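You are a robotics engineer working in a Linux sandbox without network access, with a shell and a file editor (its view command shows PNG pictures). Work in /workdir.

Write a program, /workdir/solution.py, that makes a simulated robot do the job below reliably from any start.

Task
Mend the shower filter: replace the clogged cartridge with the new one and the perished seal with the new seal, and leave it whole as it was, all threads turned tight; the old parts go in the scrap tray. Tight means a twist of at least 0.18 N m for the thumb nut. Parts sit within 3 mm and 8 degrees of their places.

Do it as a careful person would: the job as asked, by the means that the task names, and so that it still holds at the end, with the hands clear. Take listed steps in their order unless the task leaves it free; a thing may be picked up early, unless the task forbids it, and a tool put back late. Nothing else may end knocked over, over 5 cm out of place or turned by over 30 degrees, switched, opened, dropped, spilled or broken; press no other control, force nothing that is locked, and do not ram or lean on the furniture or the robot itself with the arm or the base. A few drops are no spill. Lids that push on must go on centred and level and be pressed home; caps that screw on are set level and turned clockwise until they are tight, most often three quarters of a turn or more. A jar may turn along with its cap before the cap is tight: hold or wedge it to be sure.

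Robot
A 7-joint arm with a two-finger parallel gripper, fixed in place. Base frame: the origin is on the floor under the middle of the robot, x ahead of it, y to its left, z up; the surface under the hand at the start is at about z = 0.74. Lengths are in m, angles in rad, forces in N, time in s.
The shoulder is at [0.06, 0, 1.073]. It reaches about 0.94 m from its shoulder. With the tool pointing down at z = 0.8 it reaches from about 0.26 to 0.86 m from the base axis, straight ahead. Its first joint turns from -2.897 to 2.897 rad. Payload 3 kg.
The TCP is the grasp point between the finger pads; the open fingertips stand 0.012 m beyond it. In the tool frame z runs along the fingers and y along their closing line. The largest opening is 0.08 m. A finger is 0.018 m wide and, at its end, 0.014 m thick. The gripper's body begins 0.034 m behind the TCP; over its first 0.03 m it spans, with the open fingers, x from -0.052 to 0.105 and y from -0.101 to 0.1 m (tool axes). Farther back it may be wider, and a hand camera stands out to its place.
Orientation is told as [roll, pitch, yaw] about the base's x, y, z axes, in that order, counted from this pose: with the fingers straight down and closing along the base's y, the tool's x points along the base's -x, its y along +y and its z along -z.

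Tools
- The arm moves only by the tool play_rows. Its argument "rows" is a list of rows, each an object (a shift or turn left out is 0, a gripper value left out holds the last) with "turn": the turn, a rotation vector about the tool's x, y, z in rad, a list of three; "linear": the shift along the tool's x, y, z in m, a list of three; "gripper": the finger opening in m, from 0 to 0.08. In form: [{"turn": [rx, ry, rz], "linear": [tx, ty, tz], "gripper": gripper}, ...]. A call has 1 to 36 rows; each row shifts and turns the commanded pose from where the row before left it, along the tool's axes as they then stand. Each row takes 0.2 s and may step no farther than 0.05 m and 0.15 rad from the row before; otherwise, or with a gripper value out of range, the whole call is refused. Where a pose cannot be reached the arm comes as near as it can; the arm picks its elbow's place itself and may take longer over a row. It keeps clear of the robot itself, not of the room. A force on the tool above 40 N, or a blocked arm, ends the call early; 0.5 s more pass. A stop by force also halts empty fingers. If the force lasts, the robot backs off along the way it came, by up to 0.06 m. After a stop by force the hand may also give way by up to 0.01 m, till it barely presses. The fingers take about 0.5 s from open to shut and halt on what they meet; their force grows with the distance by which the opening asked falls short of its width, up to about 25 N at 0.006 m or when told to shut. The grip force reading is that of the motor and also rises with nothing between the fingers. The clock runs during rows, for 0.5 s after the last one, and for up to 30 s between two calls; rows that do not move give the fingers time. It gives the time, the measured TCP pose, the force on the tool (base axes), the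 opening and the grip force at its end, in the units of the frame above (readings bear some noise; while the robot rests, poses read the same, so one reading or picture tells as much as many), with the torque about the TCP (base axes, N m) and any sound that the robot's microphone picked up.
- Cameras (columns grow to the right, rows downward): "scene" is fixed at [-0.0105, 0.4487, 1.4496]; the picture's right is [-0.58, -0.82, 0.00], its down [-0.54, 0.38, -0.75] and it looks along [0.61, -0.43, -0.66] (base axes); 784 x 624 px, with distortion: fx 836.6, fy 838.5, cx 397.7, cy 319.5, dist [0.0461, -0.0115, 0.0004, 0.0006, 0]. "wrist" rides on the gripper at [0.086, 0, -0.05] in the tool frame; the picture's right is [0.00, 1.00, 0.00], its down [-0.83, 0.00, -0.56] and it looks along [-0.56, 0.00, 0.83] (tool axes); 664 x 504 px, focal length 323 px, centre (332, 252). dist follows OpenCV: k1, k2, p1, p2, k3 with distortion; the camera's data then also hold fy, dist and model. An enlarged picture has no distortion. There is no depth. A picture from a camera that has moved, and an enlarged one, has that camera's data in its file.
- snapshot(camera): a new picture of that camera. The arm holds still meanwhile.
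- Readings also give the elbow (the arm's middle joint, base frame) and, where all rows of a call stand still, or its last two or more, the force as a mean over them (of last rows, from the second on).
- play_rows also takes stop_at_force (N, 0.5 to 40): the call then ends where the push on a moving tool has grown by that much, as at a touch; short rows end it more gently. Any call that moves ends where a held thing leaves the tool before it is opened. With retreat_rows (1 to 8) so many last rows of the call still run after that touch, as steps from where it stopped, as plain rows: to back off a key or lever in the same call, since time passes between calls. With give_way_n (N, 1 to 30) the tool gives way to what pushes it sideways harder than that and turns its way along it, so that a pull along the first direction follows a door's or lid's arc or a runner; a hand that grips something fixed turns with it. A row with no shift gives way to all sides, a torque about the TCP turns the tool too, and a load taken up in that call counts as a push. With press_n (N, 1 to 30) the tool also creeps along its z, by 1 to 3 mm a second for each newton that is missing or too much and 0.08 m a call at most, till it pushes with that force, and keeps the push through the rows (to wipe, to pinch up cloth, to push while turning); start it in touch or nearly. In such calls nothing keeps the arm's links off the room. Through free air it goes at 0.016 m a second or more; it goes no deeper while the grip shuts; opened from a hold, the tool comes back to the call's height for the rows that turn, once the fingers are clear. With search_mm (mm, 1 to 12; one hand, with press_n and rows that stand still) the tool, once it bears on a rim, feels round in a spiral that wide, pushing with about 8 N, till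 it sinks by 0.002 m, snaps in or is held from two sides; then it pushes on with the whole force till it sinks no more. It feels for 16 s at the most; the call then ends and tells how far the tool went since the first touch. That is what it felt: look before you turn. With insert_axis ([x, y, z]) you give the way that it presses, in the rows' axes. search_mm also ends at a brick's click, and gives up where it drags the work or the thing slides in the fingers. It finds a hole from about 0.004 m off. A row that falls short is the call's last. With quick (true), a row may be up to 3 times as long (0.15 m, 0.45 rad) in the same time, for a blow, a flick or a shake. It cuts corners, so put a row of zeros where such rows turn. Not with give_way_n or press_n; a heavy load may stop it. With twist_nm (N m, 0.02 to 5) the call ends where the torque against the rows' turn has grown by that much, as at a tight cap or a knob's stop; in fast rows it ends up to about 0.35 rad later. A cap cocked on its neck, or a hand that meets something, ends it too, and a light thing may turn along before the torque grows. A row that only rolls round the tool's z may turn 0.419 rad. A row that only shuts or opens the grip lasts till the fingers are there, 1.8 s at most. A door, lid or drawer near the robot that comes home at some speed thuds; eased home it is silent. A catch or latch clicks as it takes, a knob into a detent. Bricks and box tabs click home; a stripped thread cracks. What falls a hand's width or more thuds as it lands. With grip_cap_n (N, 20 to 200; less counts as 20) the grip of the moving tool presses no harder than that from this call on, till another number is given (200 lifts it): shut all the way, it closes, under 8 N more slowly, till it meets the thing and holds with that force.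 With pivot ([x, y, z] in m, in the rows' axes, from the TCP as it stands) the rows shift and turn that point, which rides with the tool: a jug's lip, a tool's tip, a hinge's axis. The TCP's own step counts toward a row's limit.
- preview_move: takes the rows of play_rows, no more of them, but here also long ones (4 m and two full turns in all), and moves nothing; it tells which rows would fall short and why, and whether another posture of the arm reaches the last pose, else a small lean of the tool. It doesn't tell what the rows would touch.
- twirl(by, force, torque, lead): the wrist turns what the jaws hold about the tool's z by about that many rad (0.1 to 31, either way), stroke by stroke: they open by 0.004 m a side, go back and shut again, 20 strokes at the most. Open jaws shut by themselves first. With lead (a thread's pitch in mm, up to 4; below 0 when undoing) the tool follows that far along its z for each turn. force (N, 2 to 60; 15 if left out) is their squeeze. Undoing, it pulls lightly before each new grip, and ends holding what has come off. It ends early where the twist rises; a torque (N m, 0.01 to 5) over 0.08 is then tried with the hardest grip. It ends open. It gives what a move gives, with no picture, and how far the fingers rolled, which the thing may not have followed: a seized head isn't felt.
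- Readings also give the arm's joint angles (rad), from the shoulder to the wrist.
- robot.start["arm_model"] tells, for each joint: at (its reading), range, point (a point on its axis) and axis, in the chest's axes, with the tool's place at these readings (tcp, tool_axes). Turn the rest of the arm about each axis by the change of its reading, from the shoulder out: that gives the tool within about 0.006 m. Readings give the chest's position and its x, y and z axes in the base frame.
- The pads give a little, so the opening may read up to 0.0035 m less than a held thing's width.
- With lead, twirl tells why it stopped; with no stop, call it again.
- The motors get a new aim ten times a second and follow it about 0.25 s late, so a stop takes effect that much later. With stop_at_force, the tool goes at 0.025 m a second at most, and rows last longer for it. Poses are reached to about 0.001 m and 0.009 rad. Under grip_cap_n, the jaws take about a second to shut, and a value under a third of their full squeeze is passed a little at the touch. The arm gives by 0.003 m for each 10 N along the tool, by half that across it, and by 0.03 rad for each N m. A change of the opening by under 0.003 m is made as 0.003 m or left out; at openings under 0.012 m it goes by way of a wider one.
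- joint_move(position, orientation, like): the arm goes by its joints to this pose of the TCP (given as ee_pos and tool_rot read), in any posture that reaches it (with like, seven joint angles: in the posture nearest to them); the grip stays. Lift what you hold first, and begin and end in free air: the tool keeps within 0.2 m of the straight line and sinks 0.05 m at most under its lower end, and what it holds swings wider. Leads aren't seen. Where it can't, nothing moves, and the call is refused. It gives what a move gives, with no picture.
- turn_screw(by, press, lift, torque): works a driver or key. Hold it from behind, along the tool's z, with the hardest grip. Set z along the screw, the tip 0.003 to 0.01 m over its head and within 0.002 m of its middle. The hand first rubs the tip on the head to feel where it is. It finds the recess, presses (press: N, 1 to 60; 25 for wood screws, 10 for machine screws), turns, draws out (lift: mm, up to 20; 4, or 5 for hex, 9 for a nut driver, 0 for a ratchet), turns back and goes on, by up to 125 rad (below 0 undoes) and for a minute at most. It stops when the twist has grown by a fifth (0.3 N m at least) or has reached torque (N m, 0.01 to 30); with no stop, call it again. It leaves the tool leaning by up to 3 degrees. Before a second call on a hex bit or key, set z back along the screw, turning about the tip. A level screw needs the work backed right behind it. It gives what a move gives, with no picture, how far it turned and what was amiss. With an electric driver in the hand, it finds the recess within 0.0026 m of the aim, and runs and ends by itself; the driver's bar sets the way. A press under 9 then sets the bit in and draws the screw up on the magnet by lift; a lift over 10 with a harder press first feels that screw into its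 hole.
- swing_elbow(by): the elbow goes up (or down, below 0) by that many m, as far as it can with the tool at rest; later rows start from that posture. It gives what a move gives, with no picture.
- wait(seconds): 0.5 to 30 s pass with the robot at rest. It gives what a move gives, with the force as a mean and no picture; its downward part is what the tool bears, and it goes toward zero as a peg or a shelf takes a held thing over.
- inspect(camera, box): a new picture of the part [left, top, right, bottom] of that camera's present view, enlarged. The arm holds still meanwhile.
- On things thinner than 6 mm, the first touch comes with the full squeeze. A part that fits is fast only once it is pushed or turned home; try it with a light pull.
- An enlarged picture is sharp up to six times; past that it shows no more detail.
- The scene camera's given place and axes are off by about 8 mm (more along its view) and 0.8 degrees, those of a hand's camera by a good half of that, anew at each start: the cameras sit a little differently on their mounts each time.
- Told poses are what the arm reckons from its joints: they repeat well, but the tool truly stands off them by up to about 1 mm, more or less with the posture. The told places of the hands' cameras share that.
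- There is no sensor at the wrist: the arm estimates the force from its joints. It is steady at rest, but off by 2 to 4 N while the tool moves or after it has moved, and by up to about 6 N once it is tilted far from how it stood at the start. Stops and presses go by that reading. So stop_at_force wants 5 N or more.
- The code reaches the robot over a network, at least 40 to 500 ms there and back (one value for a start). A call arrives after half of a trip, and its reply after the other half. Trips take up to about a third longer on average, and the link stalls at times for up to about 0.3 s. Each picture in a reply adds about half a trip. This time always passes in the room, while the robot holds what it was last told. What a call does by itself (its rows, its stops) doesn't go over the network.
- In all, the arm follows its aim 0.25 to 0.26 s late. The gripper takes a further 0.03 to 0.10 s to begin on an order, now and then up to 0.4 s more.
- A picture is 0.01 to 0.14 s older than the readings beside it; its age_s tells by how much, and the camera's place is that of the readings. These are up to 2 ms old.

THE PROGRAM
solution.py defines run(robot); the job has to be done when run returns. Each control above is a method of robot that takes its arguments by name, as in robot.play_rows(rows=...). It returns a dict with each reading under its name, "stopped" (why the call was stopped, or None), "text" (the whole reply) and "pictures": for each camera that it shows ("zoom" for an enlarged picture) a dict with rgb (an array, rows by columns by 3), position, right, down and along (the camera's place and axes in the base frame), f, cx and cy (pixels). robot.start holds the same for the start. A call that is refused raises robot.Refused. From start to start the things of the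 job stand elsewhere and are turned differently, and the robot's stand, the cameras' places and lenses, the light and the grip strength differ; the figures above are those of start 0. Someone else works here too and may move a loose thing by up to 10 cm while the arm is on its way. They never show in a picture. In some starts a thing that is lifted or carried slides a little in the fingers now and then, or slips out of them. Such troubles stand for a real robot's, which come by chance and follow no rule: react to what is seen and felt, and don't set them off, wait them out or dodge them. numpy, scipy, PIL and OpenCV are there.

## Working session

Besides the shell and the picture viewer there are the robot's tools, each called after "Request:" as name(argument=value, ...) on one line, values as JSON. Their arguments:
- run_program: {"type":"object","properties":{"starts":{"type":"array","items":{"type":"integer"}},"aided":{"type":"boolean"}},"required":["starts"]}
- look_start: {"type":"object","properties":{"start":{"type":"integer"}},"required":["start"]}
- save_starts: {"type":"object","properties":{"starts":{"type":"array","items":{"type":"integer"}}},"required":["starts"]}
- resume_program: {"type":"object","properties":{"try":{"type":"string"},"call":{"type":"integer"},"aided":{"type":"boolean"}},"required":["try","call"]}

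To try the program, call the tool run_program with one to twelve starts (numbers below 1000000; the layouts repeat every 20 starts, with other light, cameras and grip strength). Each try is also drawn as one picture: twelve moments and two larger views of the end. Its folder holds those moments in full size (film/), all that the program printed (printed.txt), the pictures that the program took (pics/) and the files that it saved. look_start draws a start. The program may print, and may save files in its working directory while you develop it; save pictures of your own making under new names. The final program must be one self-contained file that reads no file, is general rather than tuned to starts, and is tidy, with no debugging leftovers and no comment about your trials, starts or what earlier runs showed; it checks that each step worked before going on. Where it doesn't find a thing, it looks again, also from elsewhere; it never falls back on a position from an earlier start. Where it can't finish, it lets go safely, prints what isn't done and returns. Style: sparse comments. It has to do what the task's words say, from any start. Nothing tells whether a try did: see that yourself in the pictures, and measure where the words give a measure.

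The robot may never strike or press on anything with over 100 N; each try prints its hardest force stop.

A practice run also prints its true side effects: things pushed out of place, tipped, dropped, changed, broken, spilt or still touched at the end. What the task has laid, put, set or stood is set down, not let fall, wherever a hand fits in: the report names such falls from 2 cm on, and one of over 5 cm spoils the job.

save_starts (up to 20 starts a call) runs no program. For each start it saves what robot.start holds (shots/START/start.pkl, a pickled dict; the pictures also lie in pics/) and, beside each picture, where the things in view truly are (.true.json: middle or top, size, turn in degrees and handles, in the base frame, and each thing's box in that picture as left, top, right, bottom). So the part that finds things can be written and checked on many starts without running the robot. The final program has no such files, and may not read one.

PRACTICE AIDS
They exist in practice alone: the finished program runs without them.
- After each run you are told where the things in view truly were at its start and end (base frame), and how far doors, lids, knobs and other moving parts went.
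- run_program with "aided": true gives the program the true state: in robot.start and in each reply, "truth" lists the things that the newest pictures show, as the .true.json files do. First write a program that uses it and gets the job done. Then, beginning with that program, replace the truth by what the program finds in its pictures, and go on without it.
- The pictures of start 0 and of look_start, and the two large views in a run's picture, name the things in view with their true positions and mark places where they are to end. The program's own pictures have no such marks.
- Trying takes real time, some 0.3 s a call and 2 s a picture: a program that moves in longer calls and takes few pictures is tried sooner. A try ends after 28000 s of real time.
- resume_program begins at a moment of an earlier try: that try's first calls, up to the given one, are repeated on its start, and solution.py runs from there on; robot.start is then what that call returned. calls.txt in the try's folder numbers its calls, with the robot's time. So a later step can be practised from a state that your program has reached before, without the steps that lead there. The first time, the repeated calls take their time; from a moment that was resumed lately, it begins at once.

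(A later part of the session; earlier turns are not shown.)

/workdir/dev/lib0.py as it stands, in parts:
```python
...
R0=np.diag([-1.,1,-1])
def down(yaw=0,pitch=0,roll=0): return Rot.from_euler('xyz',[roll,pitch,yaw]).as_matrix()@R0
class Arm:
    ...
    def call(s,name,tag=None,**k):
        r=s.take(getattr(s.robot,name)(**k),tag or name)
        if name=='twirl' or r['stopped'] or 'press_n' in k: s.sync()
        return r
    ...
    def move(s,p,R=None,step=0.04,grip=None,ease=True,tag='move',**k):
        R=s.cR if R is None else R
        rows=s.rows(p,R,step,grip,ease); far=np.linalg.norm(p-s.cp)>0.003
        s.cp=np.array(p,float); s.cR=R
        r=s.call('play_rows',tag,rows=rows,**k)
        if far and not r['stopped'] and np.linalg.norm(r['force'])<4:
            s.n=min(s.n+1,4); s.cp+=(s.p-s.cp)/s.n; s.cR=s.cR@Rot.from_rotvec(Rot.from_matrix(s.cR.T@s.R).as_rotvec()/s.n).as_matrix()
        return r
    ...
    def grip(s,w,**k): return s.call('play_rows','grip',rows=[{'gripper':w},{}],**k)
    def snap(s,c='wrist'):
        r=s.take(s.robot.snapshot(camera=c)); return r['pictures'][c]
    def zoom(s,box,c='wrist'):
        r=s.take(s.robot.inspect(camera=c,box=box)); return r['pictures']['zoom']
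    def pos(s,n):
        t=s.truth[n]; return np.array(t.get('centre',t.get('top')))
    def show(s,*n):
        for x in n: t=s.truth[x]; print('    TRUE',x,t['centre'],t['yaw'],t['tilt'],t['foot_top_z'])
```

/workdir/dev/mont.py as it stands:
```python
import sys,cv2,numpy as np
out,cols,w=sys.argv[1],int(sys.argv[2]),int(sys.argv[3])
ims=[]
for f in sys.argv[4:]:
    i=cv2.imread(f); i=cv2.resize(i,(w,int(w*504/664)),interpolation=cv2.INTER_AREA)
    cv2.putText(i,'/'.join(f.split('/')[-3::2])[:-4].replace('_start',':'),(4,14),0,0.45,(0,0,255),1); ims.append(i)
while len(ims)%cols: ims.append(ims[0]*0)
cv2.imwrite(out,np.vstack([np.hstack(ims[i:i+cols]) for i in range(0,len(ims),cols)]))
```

Request:
run_program(starts=[0], aided=true)

```text
start 0: the program ran to its end; ended at 237 s after 16 calls; force stops 0; side effects: wf nut is still touched; picture: runs/005_start0/film.png
truly, at the start (base frame, m): filter head middle [0.559, 0.132, 0.817], turned -124.0 degrees; carbon block middle [0.559, 0.132, 0.811], turned -124.0 degrees; new cartridge middle [0.594, -0.095, 0.762], turned -93.0 degrees; filter cover middle [0.559, 0.132, 0.828], turned -124.0 degrees; new seal middle [0.59, -0.165, 0.748], turned -93.0 degrees; thumb nut middle [0.559, 0.132, 0.89], turned -124.0 degrees; clogged cartridge middle [0.559, 0.132, 0.847], turned -124.0 degrees; perished seal middle [0.559, 0.132, 0.875], turned -124.0 degrees; scrap top [0.594, 0.347, 0.744], turned -84.0 degrees; filter tray middle [0.592, -0.125, 0.745], turned -93.0 degrees; filter leaflet middle [0.862, 0.026, 0.873], turned -73.0 degrees
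truly, at the end (base frame, m): filter head middle [0.559, 0.131, 0.817], turned -124.0 degrees; carbon block middle [0.559, 0.131, 0.811], turned -124.0 degrees; new cartridge middle [0.594, -0.095, 0.762], turned -93.0 degrees; filter cover middle [0.559, 0.131, 0.828], turned -124.0 degrees; new seal middle [0.59, -0.165, 0.748], turned -93.0 degrees; thumb nut middle [0.559, 0.131, 0.934], turned -66.0 degrees; clogged cartridge middle [0.559, 0.131, 0.847], turned -124.0 degrees; perished seal middle [0.559, 0.131, 0.876], turned -124.0 degrees; scrap top [0.594, 0.347, 0.744], turned -84.0 degrees; scrap tray middle [0.594, 0.347, 0.754], turned -84.0 degrees; filter tray middle [0.592, -0.125, 0.745], turned -93.0 degrees; filter leaflet middle [0.862, 0.026, 0.873], turned -73.0 degrees
0 [0.883, 0.904]
    TRUE filter head [0.559, 0.131, 0.817] -124.0 0 [0.74, 0.894]
    TRUE perished seal [0.559, 0.131, 0.876] -124.0 0 [0.871, 0.88]
    TRUE filter cover [0.559, 0.131, 0.828] -124.0 0 [0.785, 0.871]
move       t=69.4 p=[0.5587, 0.1319, 0.8978] r=[0.0, 0.004, -2.08] F=[-0.3, 0.1, -0.3] T=[-0.08, 0.03, -0.03] o=0.0483 g=0.1 st=None
twirl      t=142.1 p=[0.5586, 0.131, 0.9016] r=[-0.014, 0.0, -2.068] F=[-0.3, 0.2, -0.5] T=[-0.04, -0.01, 0.16] o=0.0483 g=0.1 st=None mean force: [-0.11, -0.02, -0.27] fingers rolled: -15.708 strokes: 6
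    TRUE thumb nut [0.559, 0.131, 0.897] -64.0 0 [0.886, 0.907]
    TRUE filter head [0.559, 0.131, 0.817] -124.0 0 [0.74, 0.894]
    TRUE perished seal [0.559, 0.131, 0.876] -124.0 0 [0.871, 0.88]
    TRUE filter cover [0.559, 0.131, 0.828] -124.0 0 [0.785, 0.871]
move       t=143.1 p=[0.5591, 0.132, 0.9008] r=[-0.004, -0.002, -2.068] F=[-0.7, -0.2, -0.1] T=[-0.04, -0.06, 0.17] o=0.0483 g=0.1 st=None
twirl      t=216.5 p=[0.5583, 0.1305, 0.9051] r=[0.005, -0.003, -2.063] F=[-0.7, 0.8, 0.0] T=[-0.26, -0.15, 0.02] o=0.048 g=0.1 st=None mean force: [-0.67, 0.83, -0.07] fingers rolled: -15.708 strokes: 6
    TRUE thumb nut [0.559, 0.131, 0.898] 114.0 0 [0.887, 0.908]
    TRUE filter head [0.559, 0.131, 0.817] -124.0 0 [0.74, 0.894]
    TRUE perished seal [0.559, 0.131, 0.876] -124.0 0 [0.871, 0.88]
    TRUE filter cover [0.559, 0.131, 0.828] -124.0 0 [0.785, 0.871]
move       t=217.6 p=[0.5592, 0.1327, 0.9008] r=[0.0, -0.004, -2.061] F=[-0.1, 1.1, 0.6] T=[-0.21, -0.06, 0.04] o=0.048 g=0.0 st=None
twirl      t=234.8 p=[0.5572, 0.1295, 0.9066] r=[-0.002, -0.003, -2.058] F=[0.9, 0.4, 0.1] T=[-0.08, 0.06, 0.02] o=0.0312 g=25.0 st=it has come off its thread and is still held fingers rolled: -3.142 strokes: 2 stopped: it has come off its thread and is still held
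    TRUE thumb nut [0.559, 0.131, 0.904] -66.0 0 [0.893, 0.914]
    TRUE filter head [0.559, 0.131, 0.817] -124.0 0 [0.74, 0.894]
    TRUE perished seal [0.559, 0.131, 0.876] -124.0 0 [0.871, 0.88]
    TRUE filter cover [0.559, 0.131, 0.828] -124.0 0 [0.785, 0.871]
move       t=236.6 p=[0.5577, 0.1295, 0.9369] r=[-0.001, -0.002, -2.056] F=[1.0, 0.2, 0.1] T=[-0.14, 0.27, -0.05] o=0.0312 g=25.0 st=None
    TRUE thumb nut [0.559, 0.131, 0.934] -66.0 0 [0.923, 0.944]
    TRUE filter head [0.559, 0.131, 0.817] -124.0 0 [0.74, 0.894]
    TRUE perished seal [0.559, 0.131, 0.876] -124.0 0 [0.871, 0.88]
    TRUE filter cover [0.559, 0.131, 0.828] -124.0 0 [0.785, 0.871]
```

```bash
cd /workdir; d=$(ls -d runs/* | tail -1); head -12 $d/printed.txt; cat $d/calls.txt
```

```text
start      t=0.0 p=[0.4803, -0.0439, 1.0264] r=[0.0, 0.002, -0.002] F=[0.0, 0.0, 0.0] T=[0.0, 0.01, 0.0] o=0.0801 g=0.1 st=None
move       t=2.2 p=[0.5593, 0.1324, 0.9603] r=[-0.002, 0.002, 0.0] F=[0.4, 0.2, -0.7] T=[0.02, -0.03, 0.02] o=0.0801 g=0.1 st=None
move       t=3.8 p=[0.5589, 0.1323, 0.8933] r=[-0.002, 0.004, 0.0] F=[0.5, -0.7, 0.9] T=[0.0, 0.22, 0.1] o=0.0501 g=0.1 st=None
twirl      t=68.2 p=[0.5582, 0.131, 0.8976] r=[-0.009, 0.004, -2.08] F=[-0.5, 1.0, -0.1] T=[-0.14, 0.02, -0.01] o=0.0483 g=0.1 st=None mean force: [-0.46, 0.98, -0.15] fingers rolled: -16.755 strokes: 6
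    TRUE thumb nut [0.559, 0.131, 0.894] 116.0 0 [0.883, 0.904]
    TRUE filter head [0.559, 0.131, 0.817] -124.0 0 [0.74, 0.894]
    TRUE perished seal [0.559, 0.131, 0.876] -124.0 0 [0.871, 0.88]
    TRUE filter cover [0.559, 0.131, 0.828] -124.0 0 [0.785, 0.871]
move       t=69.4 p=[0.5587, 0.1319, 0.8978] r=[0.0, 0.004, -2.08] F=[-0.3, 0.1, -0.3] T=[-0.08, 0.03, -0.03] o=0.0483 g=0.1 st=None
twirl      t=142.1 p=[0.5586, 0.131, 0.9016] r=[-0.014, 0.0, -2.068] F=[-0.3, 0.2, -0.5] T=[-0.04, -0.01, 0.16] o=0.0483 g=0.1 st=None mean force: [-0.11, -0.02, -0.27] fingers rolled: -15.708 strokes: 6
    TRUE thumb nut [0.559, 0.131, 0.897] -64.0 0 [0.886, 0.907]
    TRUE filter head [0.559, 0.131, 0.817] -124.0 0 [0.74, 0.894]
1 2.2 s play_rows
2 3.8 s play_rows
3 68.2 s twirl
4 68.3 s snapshot
5 69.4 s play_rows
6 142.1 s twirl
7 142.2 s snapshot
8 143.1 s play_rows
9 216.5 s twirl
10 216.6 s snapshot
11 217.6 s play_rows
12 234.8 s twirl
13 234.9 s snapshot
14 236.6 s play_rows
15 236.7 s snapshot
16 236.9 s snapshot
```

```bash
cd /workdir; cat > dev/t4.py <<'E'
def run(robot):
    a=Arm(robot); R=down(0)
    a.snap('scene')
    h=a.pos('filter head')[:2]; sc=a.pos('scrap')[:2]
    P=lambda xy,z: np.array([xy[0],xy[1],z])
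    dz=a.p[2]-a.truth['thumb nut']['foot_top_z'][0]
    pn=np.array([0.47,-0.12]); pc=np.array([0.44,0.0])
    a.move(P(h,0.96),R); a.snap(); a.zoom([232,300,432,500])
    a.move(P(pn,0.96)); a.move(P(pn,0.74+dz+0.01))
    a.move(P(pn,0.74+dz-0.004),step=0.002,ease=False,stop_at_force=5)
    a.grip(0.06); a.move(P(pn,0.83)); a.snap(); a.show('thumb nut')
    a.move(P(pn,0.95)); a.move(P(h,0.93)); a.snap(); a.zoom([232,200,432,400])
    a.move(P(h,0.8845),step=0.02,grip=0.045); a.snap()
    a.grip(0.0); a.snap()
    a.move(P(h,0.92),step=0.005); a.snap(); a.show('perished seal','filter head')
    a.move(P(sc+[0,0.04],0.92)); a.move(P(sc+[0,0.04],0.77)); a.snap()
    a.move(P(sc+[0,0.04],0.752),step=0.002,ease=False,stop_at_force=5)
    a.grip(0.04); a.move(P(sc+[0,0.04],0.93)); a.snap(); a.show('perished seal')
    a.move(P(h,0.93),grip=0.08); a.snap(); a.zoom([232,200,432,400])
    a.move(P(h,0.866),step=0.02); a.snap(); a.grip(0.0)
    for i in range(8): a.move(a.cp+[0,0,0.002],step=0.001,ease=False)
    a.snap(); a.show('filter cover','filter head')
    a.move(P(h,0.99),step=0.01); a.snap(); a.show('filter cover','filter head','clogged cartridge'); a.snap('scene')
    a.move(P(pc,0.99)); a.move(P(pc,0.83)); a.move(P(pc,0.815),step=0.002,ease=False,stop_at_force=5)
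    a.grip(0.08); a.move(P(pc,0.93)); a.snap(); a.show('filter cover')
    a.move(P(h,0.93)); a.snap(); a.zoom([232,200,432,400])
    a.move(P(h,0.866),step=0.02); a.snap(); a.grip(0.0)
    for i in range(4): a.move(a.cp+[0,0,0.002],step=0.001,ease=False)
    a.move(P(h,0.94),step=0.01); a.snap(); a.show('clogged cartridge','filter head','carbon block')
    a.move(P(sc-[0,0.03],0.94)); a.move(P(sc-[0,0.03],0.79)); a.move(P(sc-[0,0.03],0.775),step=0.002,ease=False,stop_at_force=5)
    a.grip(0.06); a.move(P(sc-[0,0.03],0.93)); a.snap(); a.show('clogged cartridge')
    a.move(P(h,0.93)); a.snap(); a.zoom([232,200,432,400]); a.snap('scene')
E
cat dev/lib0.py dev/t4.py > solution.py
```

```text
(no output)
```

Request:
resume_program(try="005_start0", call=14, aided=true)

```text
start 0: the program ran to its end; ended at 322 s after 73 calls; force stops 0; side effects: none; picture: runs/006_start0/film.png
truly, at the start (base frame, m): filter head middle [0.559, 0.132, 0.817], turned -124.0 degrees; carbon block middle [0.559, 0.132, 0.811], turned -124.0 degrees; new cartridge middle [0.594, -0.095, 0.762], turned -93.0 degrees; filter cover middle [0.559, 0.132, 0.828], turned -124.0 degrees; new seal middle [0.59, -0.165, 0.748], turned -93.0 degrees; thumb nut middle [0.559, 0.132, 0.89], turned -124.0 degrees; clogged cartridge middle [0.559, 0.132, 0.847], turned -124.0 degrees; perished seal middle [0.559, 0.132, 0.875], turned -124.0 degrees; scrap top [0.594, 0.347, 0.744], turned -84.0 degrees; filter tray middle [0.592, -0.125, 0.745], turned -93.0 degrees; filter leaflet middle [0.862, 0.026, 0.873], turned -73.0 degrees
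truly, at the end (base frame, m): filter head middle [0.559, 0.131, 0.817], turned -124.0 degrees; carbon block middle [0.559, 0.131, 0.811], turned -124.0 degrees; new cartridge middle [0.594, -0.095, 0.762], turned -93.0 degrees; filter cover middle [0.474, 0.047, 0.783], turned -125.0 degrees; new seal middle [0.59, -0.165, 0.748], turned -93.0 degrees; thumb nut middle [0.371, -0.033, 0.75], turned 16.0 degrees; clogged cartridge middle [0.559, 0.131, 0.847], turned -124.0 degrees; perished seal middle [0.477, 0.048, 0.83], turned -131.0 degrees; scrap top [0.597, 0.348, 0.744], turned -85.0 degrees; scrap tray middle [0.597, 0.348, 0.754], turned -85.0 degrees; filter tray middle [0.592, -0.125, 0.745], turned -93.0 degrees; filter leaflet middle [0.862, 0.026, 0.873], turned -73.0 degrees
6] o=0.0801 g=0.0 st=None mean force: [0.33, -0.05, -0.08] heard: thud
move       t=295.8 p=[0.4656, 0.0361, 1.0201] r=[-0.007, -0.028, -1.592] F=[-0.2, 1.0, 0.4] T=[-0.16, 0.03, 0.01] o=0.0801 g=0.1 st=None
    TRUE filter cover [0.474, 0.047, 0.783] -125.0 0 [0.74, 0.826]
move       t=297.9 p=[0.5797, 0.1561, 0.9972] r=[-0.009, -0.028, -1.592] F=[0.2, 0.1, 0.5] T=[-0.08, -0.04, -0.01] o=0.0801 g=0.1 st=None
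move       t=300.2 p=[0.5748, 0.1498, 0.916] r=[-0.009, -0.028, -1.592] F=[0.6, 0.6, 0.6] T=[0.02, 0.04, 0.07] o=0.0801 g=0.0 st=None
grip       t=301.8 p=[0.5748, 0.1499, 0.9161] r=[-0.009, -0.028, -1.592] F=[0.6, 0.5, 0.6] T=[0.03, 0.04, 0.06] o=0.0 g=18.4 st=None mean force: [0.6, 0.52, 0.59]
move       t=303.0 p=[0.5746, 0.15, 0.9178] r=[-0.009, -0.028, -1.592] F=[1.0, 0.6, 0.7] T=[0.05, 0.1, 0.01] o=0.0 g=18.5 st=None
move       t=304.2 p=[0.5745, 0.1499, 0.9202] r=[-0.009, -0.028, -1.592] F=[1.0, 0.5, 0.8] T=[0.07, 0.09, -0.03] o=0.0 g=18.4 st=None
move       t=305.4 p=[0.5747, 0.1503, 0.9222] r=[-0.009, -0.028, -1.592] F=[0.7, 0.7, 1.4] T=[0.04, 0.04, -0.07] o=0.0 g=18.5 st=None
move       t=306.6 p=[0.5744, 0.15, 0.9243] r=[-0.009, -0.028, -1.592] F=[0.6, 0.2, 1.5] T=[0.08, 0.0, -0.04] o=0.0 g=18.6 st=None
move       t=309.0 p=[0.5706, 0.1454, 0.9782] r=[-0.009, -0.028, -1.592] F=[0.9, -0.3, 0.1] T=[0.08, 0.09, -0.08] o=0.0 g=18.3 st=None
    TRUE clogged cartridge [0.559, 0.131, 0.847] -124.0 0 [0.829, 0.865]
    TRUE filter head [0.559, 0.131, 0.817] -124.0 0 [0.74, 0.894]
    TRUE carbon block [0.559, 0.131, 0.811] -124.0 0 [0.793, 0.829]
move       t=311.1 p=[0.6036, 0.3277, 0.9679] r=[-0.011, -0.03, -1.592] F=[0.7, 0.9, -0.1] T=[-0.25, 0.03, 0.02] o=0.0 g=18.3 st=None
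move       t=312.9 p=[0.6016, 0.3248, 0.8108] r=[-0.01, -0.031, -1.592] F=[0.5, -0.2, -0.9] T=[-0.03, -0.01, 0.08] o=0.0 g=18.8 st=None
move       t=315.7 p=[0.5992, 0.3229, 0.791] r=[-0.01, -0.031, -1.592] F=[-0.1, 1.1, 0.4] T=[-0.17, -0.06, 0.18] o=0.0 g=18.4 st=None
grip       t=317.1 p=[0.5993, 0.3228, 0.791] r=[-0.01, -0.031, -1.592] F=[-0.2, 1.1, 0.4] T=[-0.18, -0.07, 0.18] o=0.0594 g=0.1 st=None mean force: [-0.18, 1.09, 0.45]
move       t=318.9 p=[0.5972, 0.3218, 0.9418] r=[-0.009, -0.031, -1.592] F=[-0.4, 0.3, -0.4] T=[-0.04, 0.02, 0.06] o=0.0594 g=0.1 st=None
    TRUE clogged cartridge [0.559, 0.131, 0.847] -124.0 0 [0.829, 0.865]
move       t=321.2 p=[0.5612, 0.1342, 0.939] r=[-0.009, -0.031, -1.592] F=[1.0, 1.7, -1.0] T=[-0.26, 0.36, 0.17] o=0.0594 g=0.1 st=None
```

```bash
cd /workdir; d=$(ls -d runs/* | tail -1); grep -v "^move.*st=None$" $d/printed.txt | cut -c1-260; ls $d/pics | grep png | tr '\n' ' '
```

```text
start      t=236.6 p=[0.5576, 0.1295, 0.9369] r=[-0.002, -0.002, -2.056] F=[1.0, 0.2, 0.1] T=[-0.14, 0.27, -0.05] o=0.0312 g=24.7 st=None
move       t=239.2 p=[0.5575, 0.1298, 0.9426] r=[-0.004, -0.003, -1.536] F=[0.2, -0.1, -1.1] T=[-0.08, 0.07, 0.07] o=0.0312 g=24.8 st=None out of reach, approached as far as the arm can: row 8 (row 8: joint 2, 7 at its end (1 is at the shoulder); short by 0.00
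move       t=241.6 p=[0.3901, 0.0483, 0.9488] r=[-0.004, -0.003, -1.536] F=[0.7, -0.3, -0.7] T=[0.08, 0.02, 0.02] o=0.0312 g=25.0 st=None out of reach, approached as far as the arm can: row 7 (row 7: joint 2, 7 at its end (1 is at the shoulder); short by 0.022
move       t=242.6 p=[0.3896, 0.0472, 0.9414] r=[-0.003, -0.003, -1.545] F=[-0.2, 0.1, -0.4] T=[-0.04, 0.04, 0.08] o=0.0312 g=24.8 st=None out of reach, approached as far as the arm can: row 2 (row 2: joint 2, 7 at its end (1 is at the shoulder); short by 0.02
move       t=244.2 p=[0.3895, 0.0442, 0.9352] r=[-0.003, -0.016, -1.553] F=[0.1, -0.6, 0.0] T=[0.0, 0.06, 0.07] o=0.0312 g=25.3 st=None out of reach, approached as far as the arm can: row 5 (row 5: joint 2, 7 at its end (1 is at the shoulder); short by 0.004 m
grip       t=245.4 p=[0.3895, 0.0442, 0.9352] r=[-0.002, -0.016, -1.553] F=[0.1, -0.6, 0.2] T=[0.0, 0.06, 0.06] o=0.06 g=0.1 st=None mean force: [0.11, -0.61, 0.16] heard: thud
move       t=246.2 p=[0.3901, 0.0398, 0.9394] r=[-0.003, -0.016, -1.56] F=[-0.5, -0.1, 0.2] T=[0.03, 0.06, 0.02] o=0.06 g=0.0 st=None out of reach, approached as far as the arm can: row 1 (row 1: joint 2, 7 at its end (1 is at the shoulder); short by 0.009 m a
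    TRUE thumb nut [0.371, -0.033, 0.75] 16.0 180 [0.74, 0.761]
move       t=247.3 p=[0.3918, 0.0354, 0.9548] r=[-0.007, -0.023, -1.561] F=[-0.4, 0.2, 0.0] T=[-0.03, -0.04, 0.04] o=0.06 g=0.1 st=None out of reach, approached as far as the arm can: row 2 (row 2: joint 2, 7 at its end (1 is at the shoulder); short by 0.036 m
grip       t=252.8 p=[0.5381, 0.2003, 0.8856] r=[-0.009, -0.021, -1.565] F=[1.1, -0.5, 0.6] T=[0.03, 0.16, 0.07] o=0.0 g=19.8 st=None mean force: [1.09, -0.47, 0.56]
    TRUE perished seal [0.559, 0.131, 0.876] -124.0 0 [0.871, 0.88]
    TRUE filter head [0.559, 0.131, 0.817] -124.0 0 [0.74, 0.894]
move       t=263.4 p=[0.5972, 0.4077, 0.7572] r=[-0.009, -0.021, -1.566] F=[0.2, 0.1, 0.5] T=[-0.09, 0.09, 0.08] o=0.0 g=19.9 st=stopped in row 10: the force on the tool changed by as much as was asked; the commanded pose now lies on the row's line, as far alo
grip       t=264.6 p=[0.5971, 0.4078, 0.7574] r=[-0.009, -0.021, -1.566] F=[0.0, 1.1, 0.0] T=[-0.1, 0.06, 0.07] o=0.0399 g=0.1 st=None mean force: [0.06, 0.88, -0.02]
    TRUE perished seal [0.559, 0.131, 0.876] -124.0 0 [0.871, 0.88]
grip       t=272.7 p=[0.5587, 0.1307, 0.866] r=[-0.01, -0.021, -1.566] F=[-0.6, 0.7, 1.0] T=[-0.15, -0.12, 0.22] o=0.0573 g=25.0 st=None mean force: [-0.59, 0.76, 1.25]
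    TRUE filter cover [0.559, 0.131, 0.842] -124.0 0 [0.799, 0.885]
    TRUE filter head [0.559, 0.131, 0.817] -124.0 0 [0.74, 0.894]
    TRUE filter cover [0.559, 0.132, 0.953] -124.0 0 [0.909, 0.996]
    TRUE filter head [0.559, 0.131, 0.817] -124.0 0 [0.74, 0.894]
    TRUE clogged cartridge [0.559, 0.131, 0.847] -124.0 0 [0.829, 0.865]
move       t=288.4 p=[0.4843, 0.0511, 0.9908] r=[-0.011, -0.023, -1.567] F=[0.5, 0.6, -0.6] T=[-0.09, 0.03, -0.03] o=0.0573 g=24.5 st=None out of reach, approached as far as the arm can: row 5 (row 5: joint 2, 7 at its end (1 is at the shoulder); short by 0.03
move       t=289.5 p=[0.4813, 0.0501, 0.9595] r=[-0.007, -0.028, -1.585] F=[-0.1, -0.5, -0.7] T=[0.03, 0.02, 0.11] o=0.0573 g=24.7 st=None out of reach, approached as far as the arm can: row 3 (row 3: joint 2, 7 at its end (1 is at the shoulder); short by 0.03
move       t=293.1 p=[0.4744, 0.0465, 0.9349] r=[-0.007, -0.028, -1.592] F=[0.3, -0.1, -0.6] T=[0.01, 0.03, 0.06] o=0.0573 g=24.6 st=None out of reach, approached as far as the arm can: row 15 (row 15: joint 2, 7 at its end (1 is at the shoulder); short by 0.0
grip       t=294.4 p=[0.4744, 0.0465, 0.9349] r=[-0.007, -0.028, -1.592] F=[0.3, -0.1, 0.1] T=[0.02, 0.02, 0.06] o=0.0801 g=0.0 st=None mean force: [0.33, -0.05, -0.08] heard: thud
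    TRUE filter cover [0.474, 0.047, 0.783] -125.0 0 [0.74, 0.826]
grip       t=301.8 p=[0.5748, 0.1499, 0.9161] r=[-0.009, -0.028, -1.592] F=[0.6, 0.5, 0.6] T=[0.03, 0.04, 0.06] o=0.0 g=18.4 st=None mean force: [0.6, 0.52, 0.59]
    TRUE clogged cartridge [0.559, 0.131, 0.847] -124.0 0 [0.829, 0.865]
    TRUE filter head [0.559, 0.131, 0.817] -124.0 0 [0.74, 0.894]
    TRUE carbon block [0.559, 0.131, 0.811] -124.0 0 [0.793, 0.829]
grip       t=317.1 p=[0.5993, 0.3228, 0.791] r=[-0.01, -0.031, -1.592] F=[-0.2, 1.1, 0.4] T=[-0.18, -0.07, 0.18] o=0.0594 g=0.1 st=None mean force: [-0.18, 1.09, 0.45]
    TRUE clogged cartridge [0.559, 0.131, 0.847] -124.0 0 [0.829, 0.865]
020_scene.png 022_wrist.png 023_zoom.png 029_wrist.png 033_wrist.png 034_zoom.png 036_wrist.png 038_wrist.png 040_wrist.png 043_wrist.png 048_wrist.png 050_wrist.png 051_zoom.png 053_wrist.png 064_wrist.png 066_wrist.png 067_scene.png 073_wrist.png 075_wrist.png 076_zoom.png 078_wrist.png 086_wrist.png 093_wrist.png 095_wrist.png 096_zoom.png 097_scene.png 
```

```bash
cd /workdir; d=runs/006_start0/pics; python3 dev/mont.py dev/m.png 3 600 $d/023_zoom.png $d/064_wrist.png $d/066_wrist.png $d/095_wrist.png $d/096_zoom.png $d/097_scene.png; grep -m1 "stopped in row" runs/006_start0/printed.txt; grep -m1 "out of reach" runs/006_start0/printed.txt
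```

```text
move       t=263.4 p=[0.5972, 0.4077, 0.7572] r=[-0.009, -0.021, -1.566] F=[0.2, 0.1, 0.5] T=[-0.09, 0.09, 0.08] o=0.0 g=19.9 st=stopped in row 10: the force on the tool changed by as much as was asked; the commanded pose now lies on the row's line, as far along as the tool got stopped in row 10: the force on the tool changed by as much as was asked; the commanded pose now lies on the row's line, as far along as the tool got
move       t=239.2 p=[0.5575, 0.1298, 0.9426] r=[-0.004, -0.003, -1.536] F=[0.2, -0.1, -1.1] T=[-0.08, 0.07, 0.07] o=0.0312 g=24.8 st=None out of reach, approached as far as the arm can: row 8 (row 8: joint 2, 7 at its end (1 is at the shoulder); short by 0.001 m and 0.052 rad)
```

View /workdir/dev/m.png

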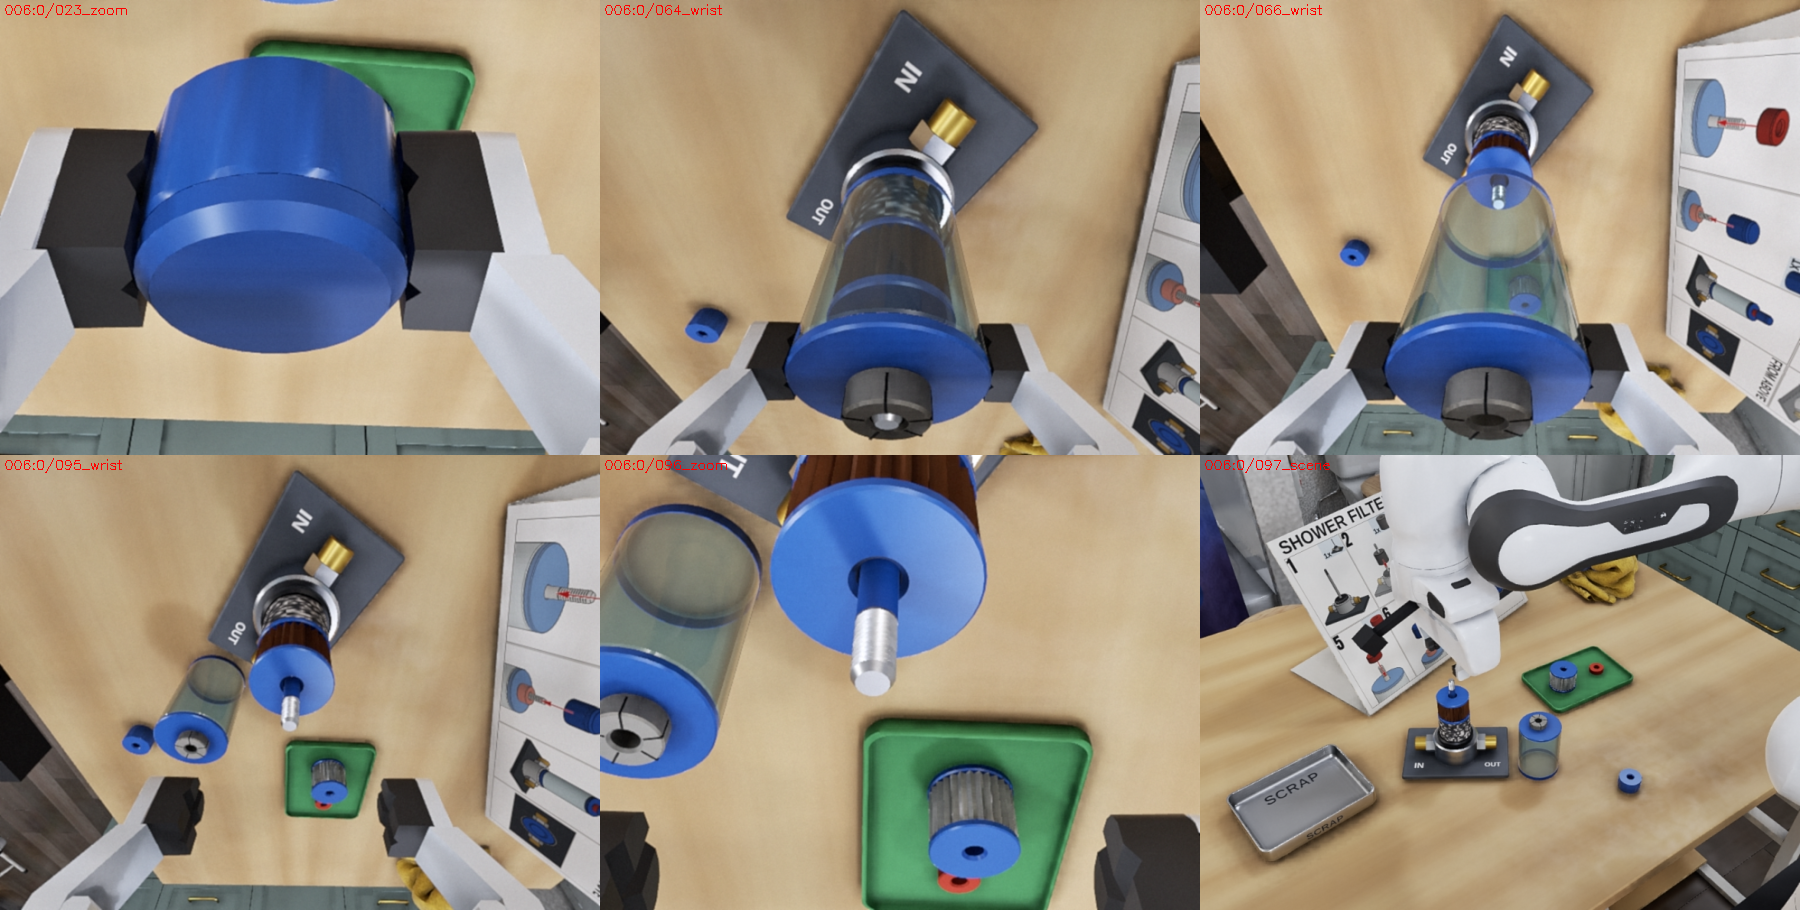

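```bash
cd /workdir; python3 - <<'E'
import pickle
for s in range(20):
    st=pickle.load(open(f'shots/{s}/start.pkl','rb')); w=st['pictures']['wrist']; c=st['pictures']['scene']
    print(s,w['rgb'].shape,w['f'],w['cx'],w['cy'],w.get('dist'),w.get('model'),(w['position']-st['ee_pos']).round(4),w['along'],'|',c['rgb'].shape,c['f'],c.get('model'))
E
cat >> dev/lib0.py <<'E'
    def yaw(s):
        y=Rot.from_matrix(s.cR@R0).as_euler('xyz')[2]
        g=np.arctan2(s.p[1],s.p[0])-s.r['joint angles'][6]
        return y+2*np.pi*np.round((g-y)/2/np.pi)
    def spin(s,by,rise=0,rate=0.4,tag='spin',**k):
        n=int(np.ceil(abs(by)/rate))
        s.cp=s.cp+s.cR@[0,0,-rise]; s.cR=s.cR@Rot.from_rotvec([0,0,-by]).as_matrix()
        return s.call('play_rows',tag,rows=[{'turn':[0,0,-by/n],'linear':[0,0,-rise/n]}]*n,**k)
E
cat > dev/t5.py <<'E'
def run(robot):
    a=Arm(robot); R=down(0)
    h=a.pos('filter head')[:2]; sc=a.pos('scrap')[:2]
    P=lambda xy,z: np.array([xy[0],xy[1],z])
    az=np.arctan2(h[1],h[0])
    for y,z in ((2.4,0.93),(1.2,1.0),(-1.3,1.0),(-1.3,0.93)):
        if abs(y-a.yaw())>2: a.spin(y-a.yaw())
        a.move(P(h,z),down(y)); a.snap()
    a.move(P(h,0.90),step=0.02,grip=0.044)
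    a.move(P(h,0.875),step=0.003,ease=False,stop_at_force=5)
    a.move(P(h,0.8935),down(az-1.4))
    for i in range(12):
        a.grip(0.0)
        a.spin(4.2,4.2/6.283*0.00125,rate=0.3)
        z=a.cp.copy()
        if i>5:
            r=a.move(z+[0,0,0.012],step=0.002,ease=False,stop_at_force=5,tag='pull')
            if not r['stopped']: break
            a.move(z)
        a.grip(0.044); a.spin(-4.2); a.show('thumb nut','filter head')
    a.move(P(h,0.94),step=0.01); a.spin(-a.yaw()); a.move(P(h,0.95),R); a.snap(); a.show('thumb nut','filter head')
    def setdown(xy,z,w,name):
        a.move(P(xy,a.cp[2])); a.move(P(xy,z+0.008))
        r=a.move(P(xy,z-0.008),step=0.002,ease=False,stop_at_force=5,tag='set'); assert r['stopped']
        a.grip(w); a.move(P(xy,z+0.06)); a.snap(); a.show(name); a.move(P(xy,0.95))
    dz=a.p[2]-a.truth['thumb nut']['foot_top_z'][0]
    pn=np.array([0.47,-0.12]); pc=np.array([0.44,0.0])
    setdown(pn,0.74+dz,0.06,'thumb nut')
    a.move(P(h,0.93),R); a.snap()
    a.move(P(h,0.8845),step=0.02,grip=0.045); a.snap()
    a.grip(0.0)
    a.move(P(h,0.92),step=0.005); a.snap(); a.show('perished seal','filter head')
    setdown(sc+[0,0.04],0.7575,0.04,'perished seal')
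    a.move(P(h,0.93),R,grip=0.08); a.snap()
    a.move(P(h,0.866),step=0.02); a.snap(); a.grip(0.0)
    a.move(P(h,0.99),step=0.01); a.snap(); a.show('filter cover','filter head','clogged cartridge')
    setdown(pc,0.821,0.08,'filter cover')
    a.move(P(h,0.93),R); a.snap()
    a.move(P(h,0.866),step=0.02); a.snap(); a.grip(0.0)
    a.move(P(h,0.94),step=0.01); a.snap(); a.show('clogged cartridge','filter head','carbon block')
    setdown(sc-[0,0.03],0.781,0.06,'clogged cartridge')
    a.move(P(h,0.93),R); a.snap(); a.zoom([232,200,432,400])
    def pick(name,dz,w):
        p=a.pos(name); z=a.truth[name]['foot_top_z'][0]+dz
        a.move(P(p,0.95),R,grip=w); a.move(P(p,z+0.05)); a.snap(); a.move(P(p,z),step=0.02); a.snap(); a.grip(0); a.move(P(p,z+0.03),step=0.01); a.snap(); a.show(name)
    def put(name,dz,z,w,top,f=8):
        a.move(P(a.cp,0.905+dz)); h=a.pos('filter head')
        a.move(P(h,0.905+dz)); a.snap(); a.show(name,'filter head')
        r=a.move(P(h,z+dz-0.008),step=0.004,ease=False,stop_at_force=f,tag='insert'); a.snap(); a.show(name,'filter head')
        if w: a.grip(w); a.move(P(h,top)); a.snap(); a.show(name,'filter head')
    pick('new cartridge',0.037,0.07); put('new cartridge',0.037,0.829,0.07,0.93)
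    pick('filter cover',0.081,0.08); put('filter cover',0.081,0.785,0.08,0.93)
    pick('new seal',0.0135,0.05); put('new seal',0.0135,0.871,0.05,0.93)
    pick('thumb nut',0.0135,0.06); put('thumb nut',0.0135,0.884,0,0.93,5)
E
cat dev/lib0.py dev/t5.py > solution.py
```

```text
0 (504, 664, 3) 322.7 332.0 252.0 None None [-0.0857 -0.0008  0.0509] [ 0.5601 -0.0014 -0.8285] | (624, 784, 3) 836.6 radial
1 (504, 664, 3) 322.7 332.0 252.0 None None [-0.0867 -0.0004  0.051 ] [ 5.598e-01 -7.000e-04 -8.286e-01] | (624, 784, 3) 841.5 radial
2 (504, 664, 3) 322.7 332.0 252.0 None None [-0.085  -0.0004  0.0511] [ 5.618e-01  6.000e-04 -8.272e-01] | (624, 784, 3) 771.1 radial
3 (504, 664, 3) 322.7 332.0 252.0 None None [-0.0855  0.0004  0.0508] [ 0.562   0.     -0.8272] | (624, 784, 3) 841.5 radial
4 (504, 664, 3) 322.7 332.0 252.0 None None [-0.0851  0.0007  0.0512] [ 0.5616 -0.0019 -0.8274] | (624, 784, 3) 674.8 radial
5 (504, 664, 3) 322.7 332.0 252.0 None None [-0.0868  0.001   0.0514] [ 5.611e-01  8.000e-04 -8.277e-01] | (624, 784, 3) 841.5 radial
6 (504, 664, 3) 322.7 332.0 252.0 None None [-0.0871  0.0009  0.0512] [ 0.5627 -0.001  -0.8267] | (624, 784, 3) 841.5 radial
7 (504, 664, 3) 322.7 332.0 252.0 None None [-0.0866 -0.001   0.0506] [ 5.626e-01  5.000e-04 -8.268e-01] | (624, 784, 3) 698.5 radial
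8 (504, 664, 3) 322.7 332.0 252.0 None None [-0.0852  0.0007  0.0507] [ 5.615e-01 -2.000e-04 -8.274e-01] | (624, 784, 3) 828.5 radial
9 (504, 664, 3) 322.7 332.0 252.0 None None [-0.0851  0.0005  0.0509] [ 0.5627 -0.0011 -0.8267] | (624, 784, 3) 841.5 radial
10 (504, 664, 3) 322.7 332.0 252.0 None None [-0.0869 -0.0006  0.0509] [ 5.627e-01 -1.000e-04 -8.266e-01] | (624, 784, 3) 724.6 radial
11 (504, 664, 3) 322.7 332.0 252.0 None None [-0.087  -0.0004  0.0506] [ 5.630e-01  1.000e-04 -8.264e-01] | (624, 784, 3) 713.3 radial
12 (504, 664, 3) 322.7 332.0 252.0 None None [-0.087   0.      0.0509] [ 5.626e-01  2.000e-04 -8.267e-01] | (624, 784, 3) 693.8 radial
13 (504, 664, 3) 322.7 332.0 252.0 None None [-0.0856  0.0006  0.0507] [ 5.614e-01 -1.000e-04 -8.276e-01] | (624, 784, 3) 752.3 radial
14 (504, 664, 3) 322.7 332.0 252.0 None None [-0.0861  0.0008  0.0507] [ 5.614e-01  4.000e-04 -8.276e-01] | (624, 784, 3) 711.6 radial
15 (504, 664, 3) 322.7 332.0 252.0 None None [-0.086   0.0009  0.0507] [ 0.563  -0.0014 -0.8264] | (624, 784, 3) 741.5 radial
16 (504, 664, 3) 322.7 332.0 252.0 None None [-0.0867  0.0008  0.0508] [ 0.561   0.0009 -0.8279] | (624, 784, 3) 758.4 radial
17 (504, 664, 3) 322.7 332.0 252.0 None None [-0.0854 -0.0007  0.051 ] [ 0.5612  0.0028 -0.8277] | (624, 784, 3) 770.9 radial
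18 (504, 664, 3) 322.7 332.0 252.0 None None [-0.087  -0.0006  0.0509] [ 0.5622 -0.0025 -0.827 ] | (624, 784, 3) 841.5 radial
19 (504, 664, 3) 322.7 332.0 252.0 None None [-0.0868  0.0012  0.0508] [ 5.644e-01 -5.000e-04 -8.255e-01] | (624, 784, 3) 841.5 radial
```

Request:
run_program(starts=[0], aided=true)

```text
start 0: the program ran to its end; ended at 253 s after 169 calls; force stops 2, the hardest at 60 N; side effects: wf nut is still touched; picture: runs/007_start0/film.png
truly, at the start (base frame, m): filter head middle [0.559, 0.132, 0.817], turned -124.0 degrees; carbon block middle [0.559, 0.132, 0.811], turned -124.0 degrees; new cartridge middle [0.594, -0.095, 0.762], turned -93.0 degrees; filter cover middle [0.559, 0.132, 0.828], turned -124.0 degrees; new seal middle [0.59, -0.165, 0.748], turned -93.0 degrees; thumb nut middle [0.559, 0.132, 0.89], turned -124.0 degrees; clogged cartridge middle [0.559, 0.132, 0.847], turned -124.0 degrees; perished seal middle [0.559, 0.132, 0.875], turned -124.0 degrees; scrap top [0.594, 0.347, 0.744], turned -84.0 degrees; filter tray middle [0.592, -0.125, 0.745], turned -93.0 degrees; filter leaflet middle [0.862, 0.026, 0.873], turned -73.0 degrees
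truly, at the end (base frame, m): filter head middle [0.559, 0.132, 0.817], turned -124.0 degrees; carbon block middle [0.559, 0.131, 0.811], turned -124.0 degrees; new cartridge middle [0.584, -0.136, 0.762], turned -93.0 degrees; filter cover middle [0.558, 0.133, 0.828], turned -123.0 degrees; new seal middle [0.591, -0.169, 0.748], turned -96.0 degrees; thumb nut middle [0.56, 0.132, 0.903], turned 73.0 degrees; clogged cartridge middle [0.595, 0.317, 0.762], turned -124.0 degrees; perished seal middle [0.593, 0.387, 0.748], turned -123.0 degrees; scrap top [0.594, 0.348, 0.744], turned -84.0 degrees; scrap tray middle [0.594, 0.348, 0.754], turned -84.0 degrees; filter tray middle [0.593, -0.125, 0.745], turned -93.0 degrees; filter leaflet middle [0.862, 0.026, 0.873], turned -73.0 degrees
1326, 0.9058] r=[0.014, -0.009, 0.002] F=[0.5, 0.0, 0.4] T=[-0.06, 0.04, 0.1] o=0.0495 g=0.1 st=None mean force: [0.5, 0.0, 0.47] stops so far: 2, the hardest at 60 N
move       t=237.3 p=[0.5591, 0.1322, 0.9303] r=[0.014, -0.011, 0.002] F=[0.0, 0.5, -0.7] T=[-0.13, -0.01, -0.06] o=0.0495 g=0.0 st=None stops so far: 2, the hardest at 60 N
    TRUE new seal [0.591, -0.169, 0.748] -96.0 0 [0.744, 0.753]
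    TRUE filter head [0.559, 0.132, 0.817] -124.0 0 [0.74, 0.894]
move       t=240.0 p=[0.5087, -0.111, 0.9502] r=[0.002, 0.002, -0.002] F=[-0.2, 0.7, -0.2] T=[-0.02, 0.01, 0.1] o=0.0597 g=0.0 st=None stops so far: 2, the hardest at 60 N
move       t=241.8 p=[0.5083, -0.1114, 0.8032] r=[0.002, 0.002, -0.002] F=[1.2, -0.2, 0.3] T=[-0.01, 0.12, 0.14] o=0.0597 g=0.0 st=None stops so far: 2, the hardest at 60 N
move       t=243.4 p=[0.5088, -0.1114, 0.7533] r=[0.002, 0.002, -0.002] F=[0.8, -0.2, -0.1] T=[-0.06, 0.11, 0.06] o=0.0597 g=0.0 st=None stops so far: 2, the hardest at 60 N
grip       t=244.8 p=[0.5088, -0.1113, 0.7535] r=[0.002, 0.002, -0.002] F=[0.6, -0.2, 0.0] T=[-0.06, 0.09, 0.04] o=0.0306 g=25.3 st=None mean force: [0.64, -0.19, 0.05] stops so far: 2, the hardest at 60 N
move       t=246.4 p=[0.5089, -0.1107, 0.7834] r=[0.002, 0.002, -0.002] F=[-0.6, 0.5, 0.1] T=[-0.01, 0.01, -0.01] o=0.0306 g=24.7 st=None stops so far: 2, the hardest at 60 N
    TRUE thumb nut [0.509, -0.111, 0.781] 72.0 0 [0.77, 0.791]
move       t=248.3 p=[0.5087, -0.1109, 0.9183] r=[0.0, 0.002, -0.002] F=[0.5, -0.5, -1.1] T=[0.07, -0.05, 0.01] o=0.0306 g=25.1 st=None stops so far: 2, the hardest at 60 N
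move       t=250.9 p=[0.5598, 0.1324, 0.9182] r=[0.0, 0.002, -0.002] F=[0.1, -0.7, -0.6] T=[-0.03, -0.02, 0.1] o=0.0306 g=24.9 st=None stops so far: 2, the hardest at 60 N
    TRUE thumb nut [0.56, 0.132, 0.915] 72.0 0 [0.905, 0.926]
    TRUE filter head [0.559, 0.132, 0.817] -124.0 0 [0.74, 0.894]
insert     t=252.8 p=[0.5598, 0.1318, 0.9056] r=[0.0, 0.002, -0.002] F=[-0.5, 0.1, 0.6] T=[-0.04, -0.08, 0.17] o=0.0306 g=24.9 st=stopped in row 5: the force on the tool changed by as much as was asked; the commanded pose now lies on the row's line, as far along as the tool got stops so far: 2, the hardest at 60 N stopped in row 5: the force on the tool changed by as much as was asked; the commanded pose now lies on the row's line, as far along as the tool got
    TRUE thumb nut [0.56, 0.132, 0.903] 73.0 1 [0.892, 0.914]
    TRUE filter head [0.559, 0.132, 0.817] -124.0 0 [0.74, 0.894]
```

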